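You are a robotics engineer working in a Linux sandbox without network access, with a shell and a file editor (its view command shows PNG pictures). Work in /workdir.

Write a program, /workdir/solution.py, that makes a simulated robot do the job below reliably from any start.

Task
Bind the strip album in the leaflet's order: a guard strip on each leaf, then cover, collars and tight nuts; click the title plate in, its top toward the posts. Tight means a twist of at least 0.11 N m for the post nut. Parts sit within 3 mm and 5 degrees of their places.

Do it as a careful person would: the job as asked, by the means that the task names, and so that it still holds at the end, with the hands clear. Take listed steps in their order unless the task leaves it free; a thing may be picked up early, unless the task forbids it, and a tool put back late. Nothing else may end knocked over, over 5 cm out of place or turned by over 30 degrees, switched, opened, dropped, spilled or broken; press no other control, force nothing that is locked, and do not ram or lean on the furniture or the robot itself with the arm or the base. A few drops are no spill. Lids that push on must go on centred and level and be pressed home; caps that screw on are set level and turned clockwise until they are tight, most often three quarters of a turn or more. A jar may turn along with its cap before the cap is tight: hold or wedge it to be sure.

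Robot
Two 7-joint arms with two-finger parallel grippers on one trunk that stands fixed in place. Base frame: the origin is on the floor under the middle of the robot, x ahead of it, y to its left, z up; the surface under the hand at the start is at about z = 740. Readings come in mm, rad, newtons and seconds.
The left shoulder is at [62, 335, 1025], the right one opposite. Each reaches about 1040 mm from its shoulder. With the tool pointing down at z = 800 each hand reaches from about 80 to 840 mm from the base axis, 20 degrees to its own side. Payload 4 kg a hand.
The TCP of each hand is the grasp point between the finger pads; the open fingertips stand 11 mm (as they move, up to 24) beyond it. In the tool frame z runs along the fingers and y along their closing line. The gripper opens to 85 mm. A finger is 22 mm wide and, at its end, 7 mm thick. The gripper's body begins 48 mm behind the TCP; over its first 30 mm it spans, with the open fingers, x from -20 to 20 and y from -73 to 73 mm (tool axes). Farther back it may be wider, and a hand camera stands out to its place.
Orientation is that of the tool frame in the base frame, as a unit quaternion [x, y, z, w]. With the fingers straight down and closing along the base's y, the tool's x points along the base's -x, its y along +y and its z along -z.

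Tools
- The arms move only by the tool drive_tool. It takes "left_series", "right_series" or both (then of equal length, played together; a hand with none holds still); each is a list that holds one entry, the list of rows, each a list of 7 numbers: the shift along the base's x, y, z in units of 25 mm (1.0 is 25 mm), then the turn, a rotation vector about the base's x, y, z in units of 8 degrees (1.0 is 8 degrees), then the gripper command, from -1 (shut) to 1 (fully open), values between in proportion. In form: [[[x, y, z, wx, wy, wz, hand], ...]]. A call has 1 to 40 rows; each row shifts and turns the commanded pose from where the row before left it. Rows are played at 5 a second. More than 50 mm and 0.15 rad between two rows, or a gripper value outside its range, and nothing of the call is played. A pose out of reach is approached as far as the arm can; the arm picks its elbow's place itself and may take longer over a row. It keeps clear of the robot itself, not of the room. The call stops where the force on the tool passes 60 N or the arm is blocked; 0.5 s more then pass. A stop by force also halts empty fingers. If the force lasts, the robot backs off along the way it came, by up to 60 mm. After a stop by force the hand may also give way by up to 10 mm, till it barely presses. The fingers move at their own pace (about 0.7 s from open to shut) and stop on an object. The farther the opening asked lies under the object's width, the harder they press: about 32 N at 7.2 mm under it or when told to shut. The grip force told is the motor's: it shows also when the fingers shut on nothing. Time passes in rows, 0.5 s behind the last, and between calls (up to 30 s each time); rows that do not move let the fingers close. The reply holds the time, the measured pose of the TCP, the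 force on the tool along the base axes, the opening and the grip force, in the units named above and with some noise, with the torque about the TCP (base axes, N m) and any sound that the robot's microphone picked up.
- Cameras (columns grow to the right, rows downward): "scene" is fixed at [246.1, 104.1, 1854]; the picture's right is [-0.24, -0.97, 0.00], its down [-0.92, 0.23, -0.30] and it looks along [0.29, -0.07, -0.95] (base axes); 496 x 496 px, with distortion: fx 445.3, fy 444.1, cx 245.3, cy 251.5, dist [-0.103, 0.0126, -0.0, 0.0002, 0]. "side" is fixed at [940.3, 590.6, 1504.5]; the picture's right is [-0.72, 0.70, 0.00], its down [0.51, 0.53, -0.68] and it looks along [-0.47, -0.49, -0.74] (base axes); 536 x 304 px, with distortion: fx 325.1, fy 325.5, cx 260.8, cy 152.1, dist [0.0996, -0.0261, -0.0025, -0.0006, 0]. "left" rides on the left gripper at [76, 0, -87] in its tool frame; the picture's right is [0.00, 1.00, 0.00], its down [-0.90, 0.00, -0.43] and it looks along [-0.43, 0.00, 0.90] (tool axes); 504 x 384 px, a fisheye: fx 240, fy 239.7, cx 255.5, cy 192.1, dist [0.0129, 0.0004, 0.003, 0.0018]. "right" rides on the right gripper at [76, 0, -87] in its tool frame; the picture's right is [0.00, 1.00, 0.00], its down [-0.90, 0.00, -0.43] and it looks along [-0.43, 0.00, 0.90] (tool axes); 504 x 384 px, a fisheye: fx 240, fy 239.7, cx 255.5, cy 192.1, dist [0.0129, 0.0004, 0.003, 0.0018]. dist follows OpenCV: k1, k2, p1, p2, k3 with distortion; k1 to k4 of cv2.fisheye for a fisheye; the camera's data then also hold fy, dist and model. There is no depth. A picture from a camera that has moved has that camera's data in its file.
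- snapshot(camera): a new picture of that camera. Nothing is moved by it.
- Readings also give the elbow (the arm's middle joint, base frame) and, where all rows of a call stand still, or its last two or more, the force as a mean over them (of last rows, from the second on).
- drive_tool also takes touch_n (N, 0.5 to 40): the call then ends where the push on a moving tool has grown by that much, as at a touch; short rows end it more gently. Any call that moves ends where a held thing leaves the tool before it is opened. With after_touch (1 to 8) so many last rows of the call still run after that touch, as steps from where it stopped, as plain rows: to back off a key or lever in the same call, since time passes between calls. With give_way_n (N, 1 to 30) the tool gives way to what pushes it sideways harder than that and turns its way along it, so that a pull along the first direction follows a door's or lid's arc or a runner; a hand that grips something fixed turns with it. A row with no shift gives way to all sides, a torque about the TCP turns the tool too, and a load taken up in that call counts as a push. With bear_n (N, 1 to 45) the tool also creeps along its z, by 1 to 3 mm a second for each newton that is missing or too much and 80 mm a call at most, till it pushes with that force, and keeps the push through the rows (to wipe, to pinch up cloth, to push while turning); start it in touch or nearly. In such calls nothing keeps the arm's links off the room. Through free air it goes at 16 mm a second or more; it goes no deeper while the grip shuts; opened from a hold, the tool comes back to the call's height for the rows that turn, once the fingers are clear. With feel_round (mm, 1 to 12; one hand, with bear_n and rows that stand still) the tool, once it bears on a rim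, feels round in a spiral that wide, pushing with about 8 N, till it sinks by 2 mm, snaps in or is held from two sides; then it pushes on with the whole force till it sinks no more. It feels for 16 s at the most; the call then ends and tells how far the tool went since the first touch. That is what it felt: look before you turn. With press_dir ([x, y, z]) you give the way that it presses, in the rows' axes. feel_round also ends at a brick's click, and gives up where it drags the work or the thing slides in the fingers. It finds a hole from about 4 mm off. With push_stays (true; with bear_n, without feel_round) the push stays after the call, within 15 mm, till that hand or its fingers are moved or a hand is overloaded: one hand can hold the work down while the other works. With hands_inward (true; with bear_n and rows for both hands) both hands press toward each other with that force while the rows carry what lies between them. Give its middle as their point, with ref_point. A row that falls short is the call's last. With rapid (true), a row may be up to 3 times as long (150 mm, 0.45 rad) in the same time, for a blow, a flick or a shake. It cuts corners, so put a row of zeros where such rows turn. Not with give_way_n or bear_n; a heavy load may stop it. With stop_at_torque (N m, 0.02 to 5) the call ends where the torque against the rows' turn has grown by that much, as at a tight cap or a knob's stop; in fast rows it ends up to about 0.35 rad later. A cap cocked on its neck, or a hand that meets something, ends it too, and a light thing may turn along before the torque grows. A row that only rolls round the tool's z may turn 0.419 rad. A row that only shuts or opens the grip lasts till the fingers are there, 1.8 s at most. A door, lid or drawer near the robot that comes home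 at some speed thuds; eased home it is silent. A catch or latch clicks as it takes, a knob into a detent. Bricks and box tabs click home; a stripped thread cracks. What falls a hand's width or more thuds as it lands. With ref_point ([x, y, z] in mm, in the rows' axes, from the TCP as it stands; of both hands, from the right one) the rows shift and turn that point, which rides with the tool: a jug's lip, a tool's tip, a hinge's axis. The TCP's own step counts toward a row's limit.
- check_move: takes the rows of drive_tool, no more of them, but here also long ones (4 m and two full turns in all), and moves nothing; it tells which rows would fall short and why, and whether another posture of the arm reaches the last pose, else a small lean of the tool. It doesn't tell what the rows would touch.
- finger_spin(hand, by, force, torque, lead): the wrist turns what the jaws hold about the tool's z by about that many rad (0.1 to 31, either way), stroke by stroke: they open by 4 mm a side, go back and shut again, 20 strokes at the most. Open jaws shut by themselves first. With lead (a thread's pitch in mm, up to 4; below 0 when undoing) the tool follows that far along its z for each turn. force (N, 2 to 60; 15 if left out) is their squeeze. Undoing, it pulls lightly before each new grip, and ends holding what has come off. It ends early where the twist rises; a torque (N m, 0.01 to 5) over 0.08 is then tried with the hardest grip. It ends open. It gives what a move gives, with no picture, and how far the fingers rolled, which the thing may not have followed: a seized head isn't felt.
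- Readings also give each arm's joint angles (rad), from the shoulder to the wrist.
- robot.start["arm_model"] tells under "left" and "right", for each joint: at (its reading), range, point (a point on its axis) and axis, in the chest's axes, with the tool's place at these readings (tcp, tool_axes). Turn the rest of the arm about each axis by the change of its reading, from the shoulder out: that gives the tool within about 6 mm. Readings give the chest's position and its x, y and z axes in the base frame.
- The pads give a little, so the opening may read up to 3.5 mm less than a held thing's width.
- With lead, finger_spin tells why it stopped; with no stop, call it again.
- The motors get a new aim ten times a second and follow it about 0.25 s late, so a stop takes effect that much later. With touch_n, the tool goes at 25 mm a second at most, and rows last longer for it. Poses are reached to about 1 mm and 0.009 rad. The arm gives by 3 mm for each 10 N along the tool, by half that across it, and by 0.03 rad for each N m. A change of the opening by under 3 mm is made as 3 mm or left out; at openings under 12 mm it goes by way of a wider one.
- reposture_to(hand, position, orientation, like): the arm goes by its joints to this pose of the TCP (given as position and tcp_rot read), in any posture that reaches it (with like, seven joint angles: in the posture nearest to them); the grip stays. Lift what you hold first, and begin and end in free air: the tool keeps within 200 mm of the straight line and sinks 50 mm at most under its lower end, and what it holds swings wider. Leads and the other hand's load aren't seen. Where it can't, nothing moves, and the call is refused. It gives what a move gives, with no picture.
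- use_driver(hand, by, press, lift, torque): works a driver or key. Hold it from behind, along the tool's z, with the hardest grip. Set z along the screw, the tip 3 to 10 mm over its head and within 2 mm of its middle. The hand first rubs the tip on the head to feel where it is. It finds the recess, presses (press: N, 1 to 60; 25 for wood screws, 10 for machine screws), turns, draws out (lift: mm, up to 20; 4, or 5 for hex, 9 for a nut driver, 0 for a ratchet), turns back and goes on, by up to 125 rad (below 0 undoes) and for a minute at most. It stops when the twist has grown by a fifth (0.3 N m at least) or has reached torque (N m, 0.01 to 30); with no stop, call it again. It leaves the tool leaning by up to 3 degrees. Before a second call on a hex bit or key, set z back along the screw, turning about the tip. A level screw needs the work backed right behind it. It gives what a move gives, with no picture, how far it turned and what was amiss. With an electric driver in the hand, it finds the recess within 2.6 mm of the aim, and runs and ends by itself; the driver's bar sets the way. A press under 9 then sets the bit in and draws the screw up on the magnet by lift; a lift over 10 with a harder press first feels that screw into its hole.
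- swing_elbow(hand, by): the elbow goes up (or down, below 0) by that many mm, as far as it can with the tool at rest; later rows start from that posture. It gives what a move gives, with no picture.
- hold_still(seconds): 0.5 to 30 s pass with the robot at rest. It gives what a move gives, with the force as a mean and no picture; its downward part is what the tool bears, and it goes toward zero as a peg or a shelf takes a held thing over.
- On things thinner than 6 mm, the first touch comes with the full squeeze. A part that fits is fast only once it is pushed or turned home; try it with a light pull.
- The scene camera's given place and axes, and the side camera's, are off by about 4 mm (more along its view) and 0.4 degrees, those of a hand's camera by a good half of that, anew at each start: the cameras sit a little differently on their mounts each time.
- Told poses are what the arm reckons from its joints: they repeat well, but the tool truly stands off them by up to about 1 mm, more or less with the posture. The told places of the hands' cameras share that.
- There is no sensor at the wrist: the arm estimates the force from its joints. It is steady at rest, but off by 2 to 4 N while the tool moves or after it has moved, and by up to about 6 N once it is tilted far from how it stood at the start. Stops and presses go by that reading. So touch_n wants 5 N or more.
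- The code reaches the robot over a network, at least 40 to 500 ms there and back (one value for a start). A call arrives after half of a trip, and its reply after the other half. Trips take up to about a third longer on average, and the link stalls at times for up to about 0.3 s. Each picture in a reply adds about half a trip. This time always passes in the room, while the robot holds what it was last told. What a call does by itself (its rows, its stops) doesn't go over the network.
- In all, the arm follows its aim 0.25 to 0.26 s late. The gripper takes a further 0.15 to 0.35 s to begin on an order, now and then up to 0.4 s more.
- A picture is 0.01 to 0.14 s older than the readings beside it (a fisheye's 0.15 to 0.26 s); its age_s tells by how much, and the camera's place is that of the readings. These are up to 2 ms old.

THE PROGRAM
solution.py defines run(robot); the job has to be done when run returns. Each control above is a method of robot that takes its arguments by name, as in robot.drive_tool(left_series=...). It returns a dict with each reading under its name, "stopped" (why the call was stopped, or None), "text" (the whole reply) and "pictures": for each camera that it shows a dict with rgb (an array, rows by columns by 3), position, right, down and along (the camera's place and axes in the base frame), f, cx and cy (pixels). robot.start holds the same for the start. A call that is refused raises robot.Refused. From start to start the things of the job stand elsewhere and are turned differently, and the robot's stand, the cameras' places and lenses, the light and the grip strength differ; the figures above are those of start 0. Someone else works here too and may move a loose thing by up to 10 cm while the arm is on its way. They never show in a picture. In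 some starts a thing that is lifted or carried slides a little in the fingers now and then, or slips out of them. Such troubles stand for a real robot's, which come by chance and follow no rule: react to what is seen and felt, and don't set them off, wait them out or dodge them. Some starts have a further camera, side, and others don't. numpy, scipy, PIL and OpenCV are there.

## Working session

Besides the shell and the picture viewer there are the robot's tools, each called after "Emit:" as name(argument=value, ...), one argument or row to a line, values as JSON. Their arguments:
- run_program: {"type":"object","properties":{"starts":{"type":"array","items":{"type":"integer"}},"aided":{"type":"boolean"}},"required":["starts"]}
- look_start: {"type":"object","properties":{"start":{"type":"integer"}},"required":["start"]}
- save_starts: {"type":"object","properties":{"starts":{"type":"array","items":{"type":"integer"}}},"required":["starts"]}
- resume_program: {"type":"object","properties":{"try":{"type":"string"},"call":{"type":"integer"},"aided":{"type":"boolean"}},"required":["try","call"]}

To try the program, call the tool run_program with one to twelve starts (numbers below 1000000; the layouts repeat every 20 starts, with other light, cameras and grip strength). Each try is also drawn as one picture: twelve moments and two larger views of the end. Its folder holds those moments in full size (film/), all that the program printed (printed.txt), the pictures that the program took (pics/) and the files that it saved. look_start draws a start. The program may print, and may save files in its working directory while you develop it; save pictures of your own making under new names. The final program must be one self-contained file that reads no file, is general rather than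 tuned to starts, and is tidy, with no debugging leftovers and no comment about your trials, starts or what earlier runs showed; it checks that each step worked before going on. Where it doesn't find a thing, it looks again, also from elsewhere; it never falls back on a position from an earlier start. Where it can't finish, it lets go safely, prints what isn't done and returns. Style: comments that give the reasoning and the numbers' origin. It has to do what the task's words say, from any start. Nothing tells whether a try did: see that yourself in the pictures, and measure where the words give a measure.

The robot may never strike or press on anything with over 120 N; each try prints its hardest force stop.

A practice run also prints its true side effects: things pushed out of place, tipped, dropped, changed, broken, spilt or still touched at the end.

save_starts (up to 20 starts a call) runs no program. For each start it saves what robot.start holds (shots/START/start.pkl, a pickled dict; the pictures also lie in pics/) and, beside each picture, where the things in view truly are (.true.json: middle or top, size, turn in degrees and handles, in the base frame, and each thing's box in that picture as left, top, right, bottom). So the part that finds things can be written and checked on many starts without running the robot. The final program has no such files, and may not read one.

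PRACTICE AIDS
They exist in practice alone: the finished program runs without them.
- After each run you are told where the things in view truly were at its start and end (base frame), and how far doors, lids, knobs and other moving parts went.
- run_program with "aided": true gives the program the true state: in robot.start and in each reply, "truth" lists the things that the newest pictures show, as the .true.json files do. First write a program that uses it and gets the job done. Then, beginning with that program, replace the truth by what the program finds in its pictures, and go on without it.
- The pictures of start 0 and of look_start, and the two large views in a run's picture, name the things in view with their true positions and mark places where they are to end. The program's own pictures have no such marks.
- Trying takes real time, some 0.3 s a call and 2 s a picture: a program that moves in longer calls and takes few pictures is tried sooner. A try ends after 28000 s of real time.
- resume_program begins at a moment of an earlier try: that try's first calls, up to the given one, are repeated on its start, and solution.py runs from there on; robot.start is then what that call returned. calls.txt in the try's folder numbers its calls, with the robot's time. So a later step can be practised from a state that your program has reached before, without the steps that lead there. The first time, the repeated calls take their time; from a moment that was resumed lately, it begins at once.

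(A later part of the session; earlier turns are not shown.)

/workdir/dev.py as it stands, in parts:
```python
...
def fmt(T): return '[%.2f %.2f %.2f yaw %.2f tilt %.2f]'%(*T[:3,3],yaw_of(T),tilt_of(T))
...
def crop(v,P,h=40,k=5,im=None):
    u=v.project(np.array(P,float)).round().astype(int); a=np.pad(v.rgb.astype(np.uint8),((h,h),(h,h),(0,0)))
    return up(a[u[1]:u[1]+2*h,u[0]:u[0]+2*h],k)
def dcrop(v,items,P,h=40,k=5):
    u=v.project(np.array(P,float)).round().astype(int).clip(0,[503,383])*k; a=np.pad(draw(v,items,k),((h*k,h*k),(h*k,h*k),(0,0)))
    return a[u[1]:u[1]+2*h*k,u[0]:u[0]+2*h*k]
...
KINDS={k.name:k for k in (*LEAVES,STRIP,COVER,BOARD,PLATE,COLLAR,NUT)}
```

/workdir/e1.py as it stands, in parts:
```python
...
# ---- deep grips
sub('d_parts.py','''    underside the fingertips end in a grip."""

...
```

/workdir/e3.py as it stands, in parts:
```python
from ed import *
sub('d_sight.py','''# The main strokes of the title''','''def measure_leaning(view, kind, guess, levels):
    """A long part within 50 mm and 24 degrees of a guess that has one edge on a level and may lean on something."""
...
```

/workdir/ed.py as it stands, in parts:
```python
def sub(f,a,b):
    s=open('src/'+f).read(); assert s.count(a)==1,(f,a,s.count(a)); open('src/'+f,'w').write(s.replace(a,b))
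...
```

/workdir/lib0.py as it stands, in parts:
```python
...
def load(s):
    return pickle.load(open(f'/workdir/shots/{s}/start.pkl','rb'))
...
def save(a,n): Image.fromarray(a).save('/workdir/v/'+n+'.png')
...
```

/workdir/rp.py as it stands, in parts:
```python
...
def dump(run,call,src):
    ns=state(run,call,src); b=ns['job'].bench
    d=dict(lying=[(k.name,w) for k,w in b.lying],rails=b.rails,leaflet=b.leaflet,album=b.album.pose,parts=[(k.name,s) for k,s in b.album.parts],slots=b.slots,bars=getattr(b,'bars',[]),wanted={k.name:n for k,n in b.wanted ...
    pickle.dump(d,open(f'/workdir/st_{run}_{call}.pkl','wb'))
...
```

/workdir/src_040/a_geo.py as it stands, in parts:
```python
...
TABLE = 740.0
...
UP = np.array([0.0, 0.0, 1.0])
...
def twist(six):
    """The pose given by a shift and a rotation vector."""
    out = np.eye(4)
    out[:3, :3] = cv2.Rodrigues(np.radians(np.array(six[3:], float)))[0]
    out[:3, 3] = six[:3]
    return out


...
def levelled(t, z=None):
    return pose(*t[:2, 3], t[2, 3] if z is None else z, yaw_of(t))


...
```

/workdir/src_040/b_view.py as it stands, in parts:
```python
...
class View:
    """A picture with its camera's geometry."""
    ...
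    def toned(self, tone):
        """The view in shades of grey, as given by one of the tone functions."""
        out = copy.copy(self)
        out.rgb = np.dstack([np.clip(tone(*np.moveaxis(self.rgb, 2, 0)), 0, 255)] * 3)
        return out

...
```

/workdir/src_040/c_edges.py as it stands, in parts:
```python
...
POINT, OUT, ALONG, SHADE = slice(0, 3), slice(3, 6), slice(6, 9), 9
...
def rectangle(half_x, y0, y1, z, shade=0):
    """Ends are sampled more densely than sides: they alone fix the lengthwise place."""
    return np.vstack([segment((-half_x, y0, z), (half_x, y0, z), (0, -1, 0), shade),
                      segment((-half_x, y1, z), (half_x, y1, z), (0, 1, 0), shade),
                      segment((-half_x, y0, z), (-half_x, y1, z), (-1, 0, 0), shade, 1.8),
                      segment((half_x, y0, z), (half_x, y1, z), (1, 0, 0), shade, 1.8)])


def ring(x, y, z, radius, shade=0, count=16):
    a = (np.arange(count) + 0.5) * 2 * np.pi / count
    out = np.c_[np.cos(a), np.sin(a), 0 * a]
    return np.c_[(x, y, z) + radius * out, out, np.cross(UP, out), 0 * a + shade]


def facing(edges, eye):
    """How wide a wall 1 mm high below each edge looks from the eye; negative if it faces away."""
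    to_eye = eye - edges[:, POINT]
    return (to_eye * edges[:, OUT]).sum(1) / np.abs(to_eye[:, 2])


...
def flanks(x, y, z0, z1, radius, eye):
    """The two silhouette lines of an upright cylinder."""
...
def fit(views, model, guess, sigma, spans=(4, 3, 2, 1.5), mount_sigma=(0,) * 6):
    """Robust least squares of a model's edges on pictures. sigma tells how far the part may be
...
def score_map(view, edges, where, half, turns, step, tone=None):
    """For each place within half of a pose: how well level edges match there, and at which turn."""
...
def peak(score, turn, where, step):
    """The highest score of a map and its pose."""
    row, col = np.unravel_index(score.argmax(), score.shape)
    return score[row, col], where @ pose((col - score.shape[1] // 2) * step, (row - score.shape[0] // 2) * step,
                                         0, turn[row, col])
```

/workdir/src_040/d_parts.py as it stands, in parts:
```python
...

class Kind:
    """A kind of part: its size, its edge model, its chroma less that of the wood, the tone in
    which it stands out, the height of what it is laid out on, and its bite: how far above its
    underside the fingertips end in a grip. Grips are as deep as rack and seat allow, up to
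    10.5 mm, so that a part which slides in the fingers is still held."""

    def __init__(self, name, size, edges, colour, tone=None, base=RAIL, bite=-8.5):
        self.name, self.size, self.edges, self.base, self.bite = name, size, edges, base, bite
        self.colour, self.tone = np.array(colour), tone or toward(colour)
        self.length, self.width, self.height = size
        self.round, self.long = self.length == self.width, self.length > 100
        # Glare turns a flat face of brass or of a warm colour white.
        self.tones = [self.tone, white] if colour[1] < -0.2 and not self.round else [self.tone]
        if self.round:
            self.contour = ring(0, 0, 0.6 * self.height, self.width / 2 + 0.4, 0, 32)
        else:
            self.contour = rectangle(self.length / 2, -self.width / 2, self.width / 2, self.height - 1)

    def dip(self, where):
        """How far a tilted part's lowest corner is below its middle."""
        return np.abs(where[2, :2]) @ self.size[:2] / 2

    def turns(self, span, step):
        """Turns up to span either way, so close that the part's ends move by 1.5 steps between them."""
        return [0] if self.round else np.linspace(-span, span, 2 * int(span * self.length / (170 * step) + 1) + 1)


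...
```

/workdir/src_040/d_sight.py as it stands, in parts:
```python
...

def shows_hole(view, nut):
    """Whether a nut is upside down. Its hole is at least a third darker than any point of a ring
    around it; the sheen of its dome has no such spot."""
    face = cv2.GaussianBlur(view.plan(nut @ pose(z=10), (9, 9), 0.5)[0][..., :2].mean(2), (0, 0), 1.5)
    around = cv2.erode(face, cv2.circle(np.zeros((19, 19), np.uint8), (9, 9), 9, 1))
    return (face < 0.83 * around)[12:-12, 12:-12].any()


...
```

```bash
cd /workdir && cat > /tmp/e.py <<'E'
from ed import *
sub('d_parts.py','''class Kind:
''','''def wheel_edges(radius, half, eye):
    """The silhouette of a disc that is seen nearly edge on. Its frame is at its centre."""
    edges = [flanks(0, 0, -half, half, radius, eye)]
    for side in (1, -1):
        rim = ring(0, 0, side * half, radius, 0, 32)
        rim = rim[(facing(rim, eye) > 0) != (side * eye[2] > half)]
        rim[:, OUT] += side * UP
        edges.append(rim)
    return np.vstack(edges) - np.eye(10)[SHADE]


class Kind:
''')
sub('d_sight.py','''def shows_hole(''','''def measure_on_rim(view, kind, guess, levels):
    """A round part within 30 mm of a guess that stands on its rim. A nut's dome adds about 1 mm to its 8 mm rim."""
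    radius, half, finds = kind.width / 2, min(kind.height, 9) / 2, []
    for z in levels:
        flat = levelled(guess, z)
        scores = score_map(view, rectangle(half, -radius, radius, radius), flat, (30, 30), range(0, 180, 10), 1.5, kind.tone)
        rough = peak(*scores, flat, 1.5)[1] @ twist([0, 0, radius, 0, 90, 0])
        finds.append(fit([view.toned(kind.tone)], partial(wheel_edges, radius, half), rough, [0.3, 3, 3, 15, 0, 0], (5, 4, 3, 2, 1.5)))
    return max(finds, key=lambda found: found.support)


def shows_hole(''')
E
cp /tmp/e.py e_tmp.py && python e_tmp.py && cat > t_rim.py <<'E'
from dev import *
A=pickle.load(open('ROUND.pkl','rb')); res=[]
def mk(d):
    v=View.__new__(View); v.__dict__=dict(d); v.rgb=v.rgb.astype(np.float32); return v
if __name__=='__main__':
  for i,(run,n,name,T,sup,d) in enumerate(A):
    v=mk(d); k=KINDS[name]
    f=measure_on_rim(v,k,T,[TABLE] if T[2,3]<770 else [TABLE+51])
    res.append((i,run,n,name,sup,f.support,f.pose,np.hypot(*(v.pose-f.pose)[:2,3]),T[2,3]))
  pickle.dump(res,open('RIM.pkl','wb'))
  for r in res:
    if r[5]>0.6 or r[5]>r[4]+0.1 and r[5]>0.5: print(r[0],r[1],r[2],r[3],r[4],round(r[5],2),fmt(r[6]),round(r[7]))
E
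time python t_rim.py
```

```text
4 036_start66 483 nut 0.82 0.64 [404.58 122.98 750.49 yaw 169.12 tilt 90.00] 36
33 036_start67 543 nut 0.95 0.64 [412.47 -41.25 750.50 yaw 4.24 tilt 90.00] 15
35 036_start67 619 nut 0.98 0.64 [557.89 8.94 750.49 yaw 169.55 tilt 90.00] 38
37 036_start67 629 nut 0.95 0.62 [559.77 7.91 750.49 yaw -178.15 tilt 90.00] 23
54 036_start71 618 nut 0.62 0.7 [360.78 -29.90 750.47 yaw -90.56 tilt 90.00] 49
63 036_start72 483 nut 0.85 0.62 [516.03 6.33 750.49 yaw 166.40 tilt 90.00] 35
67 036_start72 512 nut 0.5 0.86 [663.30 40.43 801.50 yaw 12.20 tilt 90.00] 47
68 036_start72 520 nut 0.82 0.62 [553.11 58.91 750.49 yaw 164.48 tilt 90.00] 38
90 036_start73 540 nut 0.9 0.71 [583.04 57.77 801.49 yaw -172.67 tilt 90.00] 24
94 036_start73 624 nut 0.42 0.6 [586.87 21.26 801.47 yaw -175.95 tilt 90.00] 11
99 036_start73 654 nut 0.42 0.81 [555.09 8.29 750.51 yaw 1.51 tilt 90.00] 61
100 036_start73 656 nut 0.4 0.57 [576.97 20.31 801.51 yaw 6.65 tilt 90.00] 13
103 036_start73 694 nut 0.52 0.67 [554.97 8.23 750.51 yaw 4.44 tilt 90.00] 60
150 036_start76 609 nut 0.5 0.76 [637.37 102.95 750.49 yaw -4.44 tilt 90.00] 42
152 036_start76 629 nut 0.5 0.67 [637.88 102.77 750.50 yaw 165.46 tilt 90.00] 73
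174 036_start77 624 nut 0.38 0.83 [481.39 -41.74 750.49 yaw 33.54 tilt 90.00] 52
175 036_start77 632 nut 0.38 0.81 [481.47 -41.51 750.49 yaw 36.19 tilt 90.00] 41
176 036_start77 634 nut 0.4 0.55 [595.30 -51.79 801.50 yaw -8.55 tilt 90.00] 32
177 036_start77 636 nut 0.95 0.69 [607.54 -123.94 801.50 yaw -9.10 tilt 90.00] 28
178 036_start77 654 nut 0.28 0.79 [481.75 -41.57 750.49 yaw 35.41 tilt 90.00] 40
179 036_start77 671 nut 0.32 0.76 [481.25 -41.61 750.49 yaw 35.62 tilt 90.00] 43
191 036_start78 572 nut 0.2 0.51 [544.19 101.25 750.53 yaw -135.40 tilt 90.00] 101
197 036_start78 620 nut 0.88 0.62 [542.25 176.94 750.48 yaw 157.84 tilt 90.00] 42
199 036_start78 696 nut 0.88 0.69 [579.58 -61.08 750.49 yaw 171.96 tilt 90.00] 38
207 036_start78 767 nut 0.82 0.62 [460.23 -146.39 750.50 yaw -22.59 tilt 90.00] 42
213 035_start200 423 nut 0.92 0.62 [668.18 248.25 750.50 yaw 158.18 tilt 90.00] 40
233 035_start203 369 collar 1.0 0.71 [310.82 -167.77 749.00 yaw -2.85 tilt 90.00] 17
239 035_start203 421 nut 0.92 0.74 [409.40 3.44 750.49 yaw 172.25 tilt 90.00] 43
241 035_start203 497 nut 0.92 0.62 [376.43 -42.89 750.49 yaw 170.05 tilt 90.00] 40
259 035_start206 355 collar 0.92 0.63 [464.98 177.41 749.00 yaw -1.43 tilt 90.00] 7
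263 035_start206 397 nut 0.9 0.62 [403.55 123.48 750.50 yaw 160.33 tilt 90.00] 43
265 035_start206 468 nut 0.9 0.71 [455.76 38.58 750.49 yaw 161.46 tilt 90.00] 38
291 035_start209 466 nut 0.88 0.62 [564.87 88.43 750.49 yaw 3.82 tilt 90.00] 36
329 035_start211 730 nut 0.38 0.57 [339.53 -110.83 750.53 yaw 171.39 tilt 90.00] 88
355 035_start211 807 nut 0.28 0.57 [248.79 27.14 750.49 yaw 49.61 tilt 90.00] 48
358 035_start211 830 nut 0.32 0.55 [293.43 -139.42 750.50 yaw 174.89 tilt 90.00] 72
368 035_start211 899 nut 0.32 0.52 [240.84 -24.27 750.51 yaw 40.98 tilt 90.00] 59
375 035_start211 930 nut 0.3 0.52 [346.07 -54.97 750.52 yaw 171.36 tilt 90.00] 83
400 035_start211 1093 nut 0.32 0.74 [358.17 -329.83 750.51 yaw 164.58 tilt 90.00] 78
401 035_start211 1095 nut 0.38 0.62 [432.92 -210.89 750.51 yaw 86.84 tilt 90.00] 98
405 035_start211 1133 nut 0.1 0.52 [359.85 -229.10 750.50 yaw 91.56 tilt 90.00] 85
481 039_start219 477 nut 0.98 0.67 [695.42 271.87 750.48 yaw 168.07 tilt 90.00] 40
514 039_start231 560 nut 0.38 0.55 [297.71 80.64 750.50 yaw -0.64 tilt 90.00] 24
524 039_start231 660 nut 0.32 0.6 [401.11 63.21 750.49 yaw 105.74 tilt 90.00] 100
525 039_start231 663 nut 0.42 0.55 [369.23 0.74 750.47 yaw 164.28 tilt 90.00] 72
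531 039_start231 733 nut 0.8 0.64 [379.61 69.38 801.51 yaw 172.66 tilt 90.00] 71
532 039_start231 737 nut 0.62 0.69 [843.30 75.06 750.44 yaw -1.07 tilt 90.00] 139
535 039_start231 772 nut 0.38 0.6 [372.94 -5.66 750.50 yaw 74.84 tilt 90.00] 66
539 039_start231 819 nut 0.38 0.52 [295.36 71.24 750.51 yaw 1.39 tilt 90.00] 21
543 039_start231 870 nut 0.4 0.64 [297.31 78.64 750.49 yaw 1.95 tilt 90.00] 26
548 039_start231 920 nut 0.38 0.55 [298.27 79.63 750.49 yaw 1.93 tilt 90.00] 24
557 039_start231 1015 nut 0.32 0.52 [297.92 80.85 750.50 yaw 2.11 tilt 90.00] 25
560 039_start231 1039 nut 0.65 0.67 [843.98 74.79 750.44 yaw -1.76 tilt 90.00] 140
567 039_start231 1121 nut 0.32 0.57 [297.31 79.27 750.50 yaw -0.42 tilt 90.00] 25
572 040_start223 409 collar 1.0 0.79 [311.73 -166.12 748.99 yaw -3.57 tilt 90.00] 17
578 040_start223 461 nut 0.98 0.62 [408.33 -0.10 750.49 yaw 165.54 tilt 90.00] 44
586 040_start224 401 nut 0.8 0.64 [433.13 85.15 750.48 yaw 1.06 tilt 90.00] 39
594 040_start225 414 nut 0.9 0.67 [381.50 -285.66 750.49 yaw 164.64 tilt 90.00] 41
600 040_start226 409 collar 0.92 0.84 [464.18 174.74 749.00 yaw -1.83 tilt 90.00] 8
604 040_start226 441 nut 0.88 0.62 [395.17 0.56 750.48 yaw 0.41 tilt 90.00] 41
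614 040_start227 475 nut 0.95 0.62 [557.03 8.50 750.50 yaw -2.16 tilt 90.00] 46
620 040_start228 399 nut 0.98 0.64 [744.99 345.66 750.49 yaw -4.28 tilt 90.00] 32
634 040_start230 447 collar 1.0 0.68 [293.45 -144.35 749.00 yaw 8.41 tilt 90.00] 7
659 040_start233 501 nut 0.62 0.67 [537.24 75.33 750.51 yaw 125.15 tilt 90.00] 42
660 040_start233 503 nut 0.7 0.71 [538.04 74.80 750.52 yaw 122.10 tilt 90.00] 93
661 040_start233 509 nut 0.48 0.6 [530.04 72.81 750.50 yaw 89.17 tilt 90.00] 27
664 040_start233 523 nut 0.45 0.6 [530.60 72.37 750.49 yaw 82.73 tilt 90.00] 53
666 040_start233 551 nut 0.68 0.74 [531.07 71.95 750.52 yaw 83.79 tilt 90.00] 43
667 040_start233 553 nut 0.59 0.62 [531.31 72.74 750.53 yaw 86.12 tilt 90.00] 74
668 040_start233 557 nut 0.45 0.6 [529.78 72.31 750.51 yaw 82.31 tilt 90.00] 34
669 040_start233 560 nut 0.75 0.65 [576.48 63.18 801.46 yaw 93.30 tilt 90.00] 6
673 040_start233 585 nut 0.55 0.71 [530.63 73.52 750.51 yaw 87.14 tilt 90.00] 35
676 040_start233 609 nut 0.5 0.64 [531.78 72.80 750.52 yaw 84.22 tilt 90.00] 73
679 040_start233 623 nut 0.52 0.64 [531.19 72.31 750.50 yaw 85.00 tilt 90.00] 59
681 040_start233 645 nut 0.48 0.64 [530.30 72.53 750.50 yaw 89.71 tilt 90.00] 40
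683 040_start233 668 nut 0.48 0.6 [531.09 72.72 750.50 yaw 82.45 tilt 90.00] 37
684 040_start233 676 nut 0.52 0.81 [532.05 71.51 750.51 yaw 86.83 tilt 90.00] 41
686 040_start233 682 nut 0.5 0.71 [531.07 72.50 750.50 yaw 84.53 tilt 90.00] 59
687 040_start233 701 nut 0.5 0.67 [531.71 72.89 750.51 yaw 87.06 tilt 90.00] 41
690 040_start233 723 nut 0.98 0.65 [579.32 63.49 801.52 yaw 90.79 tilt 90.00] 81
694 040_start233 756 nut 0.55 0.71 [532.03 72.71 750.52 yaw 83.74 tilt 90.00] 39
697 040_start233 786 nut 0.5 0.76 [531.69 73.13 750.51 yaw 86.64 tilt 90.00] 40
700 040_start233 811 nut 0.57 0.67 [531.89 72.66 750.50 yaw 84.68 tilt 90.00] 41
701 040_start233 813 nut 0.48 0.69 [531.67 72.69 750.52 yaw 83.18 tilt 90.00] 73
702 040_start233 816 nut 1.0 0.62 [579.18 63.48 801.51 yaw 93.17 tilt 90.00] 83
704 040_start233 837 nut 0.48 0.64 [532.01 72.07 750.51 yaw 85.05 tilt 90.00] 39
705 040_start233 845 nut 0.48 0.67 [531.48 72.53 750.51 yaw 81.24 tilt 90.00] 42
707 040_start233 851 nut 0.6 0.67 [530.98 72.25 750.49 yaw 88.49 tilt 90.00] 57
709 040_start233 873 nut 0.52 0.71 [531.57 73.39 750.51 yaw 88.06 tilt 90.00] 40
713 040_start233 898 nut 0.45 0.57 [531.54 72.67 750.53 yaw 84.62 tilt 90.00] 73
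714 040_start233 907 nut 0.52 0.71 [530.31 71.32 750.50 yaw 86.87 tilt 90.00] 40
719 040_start233 953 nut 0.6 0.69 [531.80 72.36 750.51 yaw 86.51 tilt 90.00] 44
720 040_start233 955 nut 0.45 0.6 [531.44 73.01 750.51 yaw 87.69 tilt 90.00] 72
721 040_start233 964 nut 0.62 0.69 [531.51 73.03 750.51 yaw 84.39 tilt 90.00] 40
724 040_start233 987 nut 0.52 0.69 [531.53 72.77 750.52 yaw 85.92 tilt 90.00] 41
727 040_start233 1010 nut 0.42 0.6 [531.80 72.12 750.51 yaw 83.80 tilt 90.00] 40
730 040_start233 1040 nut 0.55 0.64 [532.03 72.12 750.50 yaw 87.36 tilt 90.00] 41
736 040_start233 1076 nut 0.48 0.83 [530.94 73.83 750.49 yaw -92.75 tilt 90.00] 57
737 040_start233 1095 nut 0.55 0.64 [531.74 71.54 750.51 yaw 78.84 tilt 90.00] 39
740 040_start233 1125 nut 0.45 0.69 [530.42 73.22 750.50 yaw 90.32 tilt 90.00] 39
742 040_start233 1147 nut 0.52 0.71 [531.79 72.93 750.51 yaw 83.90 tilt 90.00] 41
790 031_start43 488 collar 1.0 0.68 [310.40 -166.85 749.00 yaw -1.69 tilt 90.00] 17
792 031_start43 497 collar 0.44 0.58 [390.36 -53.37 748.99 yaw 3.59 tilt 90.00] 52
806 031_start43 621 nut 0.32 0.64 [466.59 42.22 801.49 yaw 6.07 tilt 90.00] 60
821 031_start48 620 collar 1.0 0.61 [508.92 58.31 749.00 yaw 70.34 tilt 90.00] 66
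825 031_start48 652 nut 0.88 0.64 [676.06 -101.64 750.50 yaw 8.05 tilt 90.00] 38
828 031_start48 664 nut 0.92 0.64 [542.69 9.96 801.45 yaw -17.33 tilt 90.00] 41
833 031_start48 690 nut 0.4 0.79 [567.33 -3.17 801.49 yaw -106.66 tilt 90.00] 32
837 031_start48 722 nut 0.32 0.57 [482.58 -4.06 750.50 yaw 73.84 tilt 90.00] 43
838 031_start48 726 nut 1.0 0.67 [745.20 345.50 750.49 yaw 170.35 tilt 90.00] 37
870 031_start51 497 nut 0.95 0.64 [536.30 22.21 750.49 yaw 156.10 tilt 90.00] 40
876 031_start51 558 nut 0.38 0.62 [439.73 196.05 750.50 yaw 84.43 tilt 90.00] 16
879 031_start51 597 nut 0.3 0.71 [580.26 423.61 750.51 yaw 88.01 tilt 90.00] 41
881 031_start51 609 nut 0.28 0.67 [580.15 424.43 750.50 yaw 87.21 tilt 90.00] 39
900 031_start52 831 nut 0.98 0.62 [551.54 58.68 750.49 yaw 154.77 tilt 90.00] 36
911 031_start53 599 collar 0.79 0.68 [562.07 42.89 799.99 yaw -175.89 tilt 90.00] 16
912 031_start53 601 collar 0.88 0.61 [562.50 39.11 799.99 yaw -173.21 tilt 90.00] 46
925 031_start53 735 nut 0.7 0.64 [611.08 113.30 750.49 yaw -5.02 tilt 90.00] 38
930 031_start53 779 nut 0.38 0.69 [580.44 0.35 750.50 yaw 4.54 tilt 90.00] 26
945 031_start55 563 nut 0.9 0.74 [733.57 57.64 750.49 yaw 170.45 tilt 90.00] 35
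974 031_start56 631 nut 0.7 0.64 [649.56 107.89 750.49 yaw -0.82 tilt 90.00] 40
975 031_start56 633 nut 0.75 0.64 [650.52 106.33 750.50 yaw -6.75 tilt 90.00] 73
976 031_start56 639 nut 0.72 0.71 [649.95 106.40 750.51 yaw -0.66 tilt 90.00] 42
977 031_start56 641 nut 0.88 0.71 [650.80 104.71 750.49 yaw -8.55 tilt 90.00] 72
real	0m19.553s
user	0m18.972s
sys	0m0.702s
```

```bash
cd /workdir && cat > t_rim2.py <<'E'
from t_rim import *
R={r[0]:r for r in pickle.load(open('RIM.pkl','rb'))}
ims=[]
for i in map(int,sys.argv[1:]):
    run,n,name,T,sup,d=A[i]; v=mk(d); k=KINDS[name]; P=R[i][6]
    a=crop(v,P[:3,3],24,3); b=dcrop(v.toned(k.tone),[(partial(wheel_edges,k.width/2,min(k.height,9)/2),P)],P[:3,3],24,3)
    im=np.hstack([a,b]).copy(); cv2.putText(im,'%d %.2f %.2f'%(i,sup,R[i][5]),(2,12),0,0.42,(0,0,255),1); ims.append(im)
while len(ims)%5: ims.append(ims[0]*0)
save(np.vstack([np.hstack(ims[i:i+5]) for i in range(0,len(ims),5)]),'a')
E
python t_rim2.py 54 67 94 99 103 150 152 174 178 400 524 543 532 659 660 661 666 676 684 806 833 876 879 930 976 974 925 792 911 239
```

```text
(no output)
```

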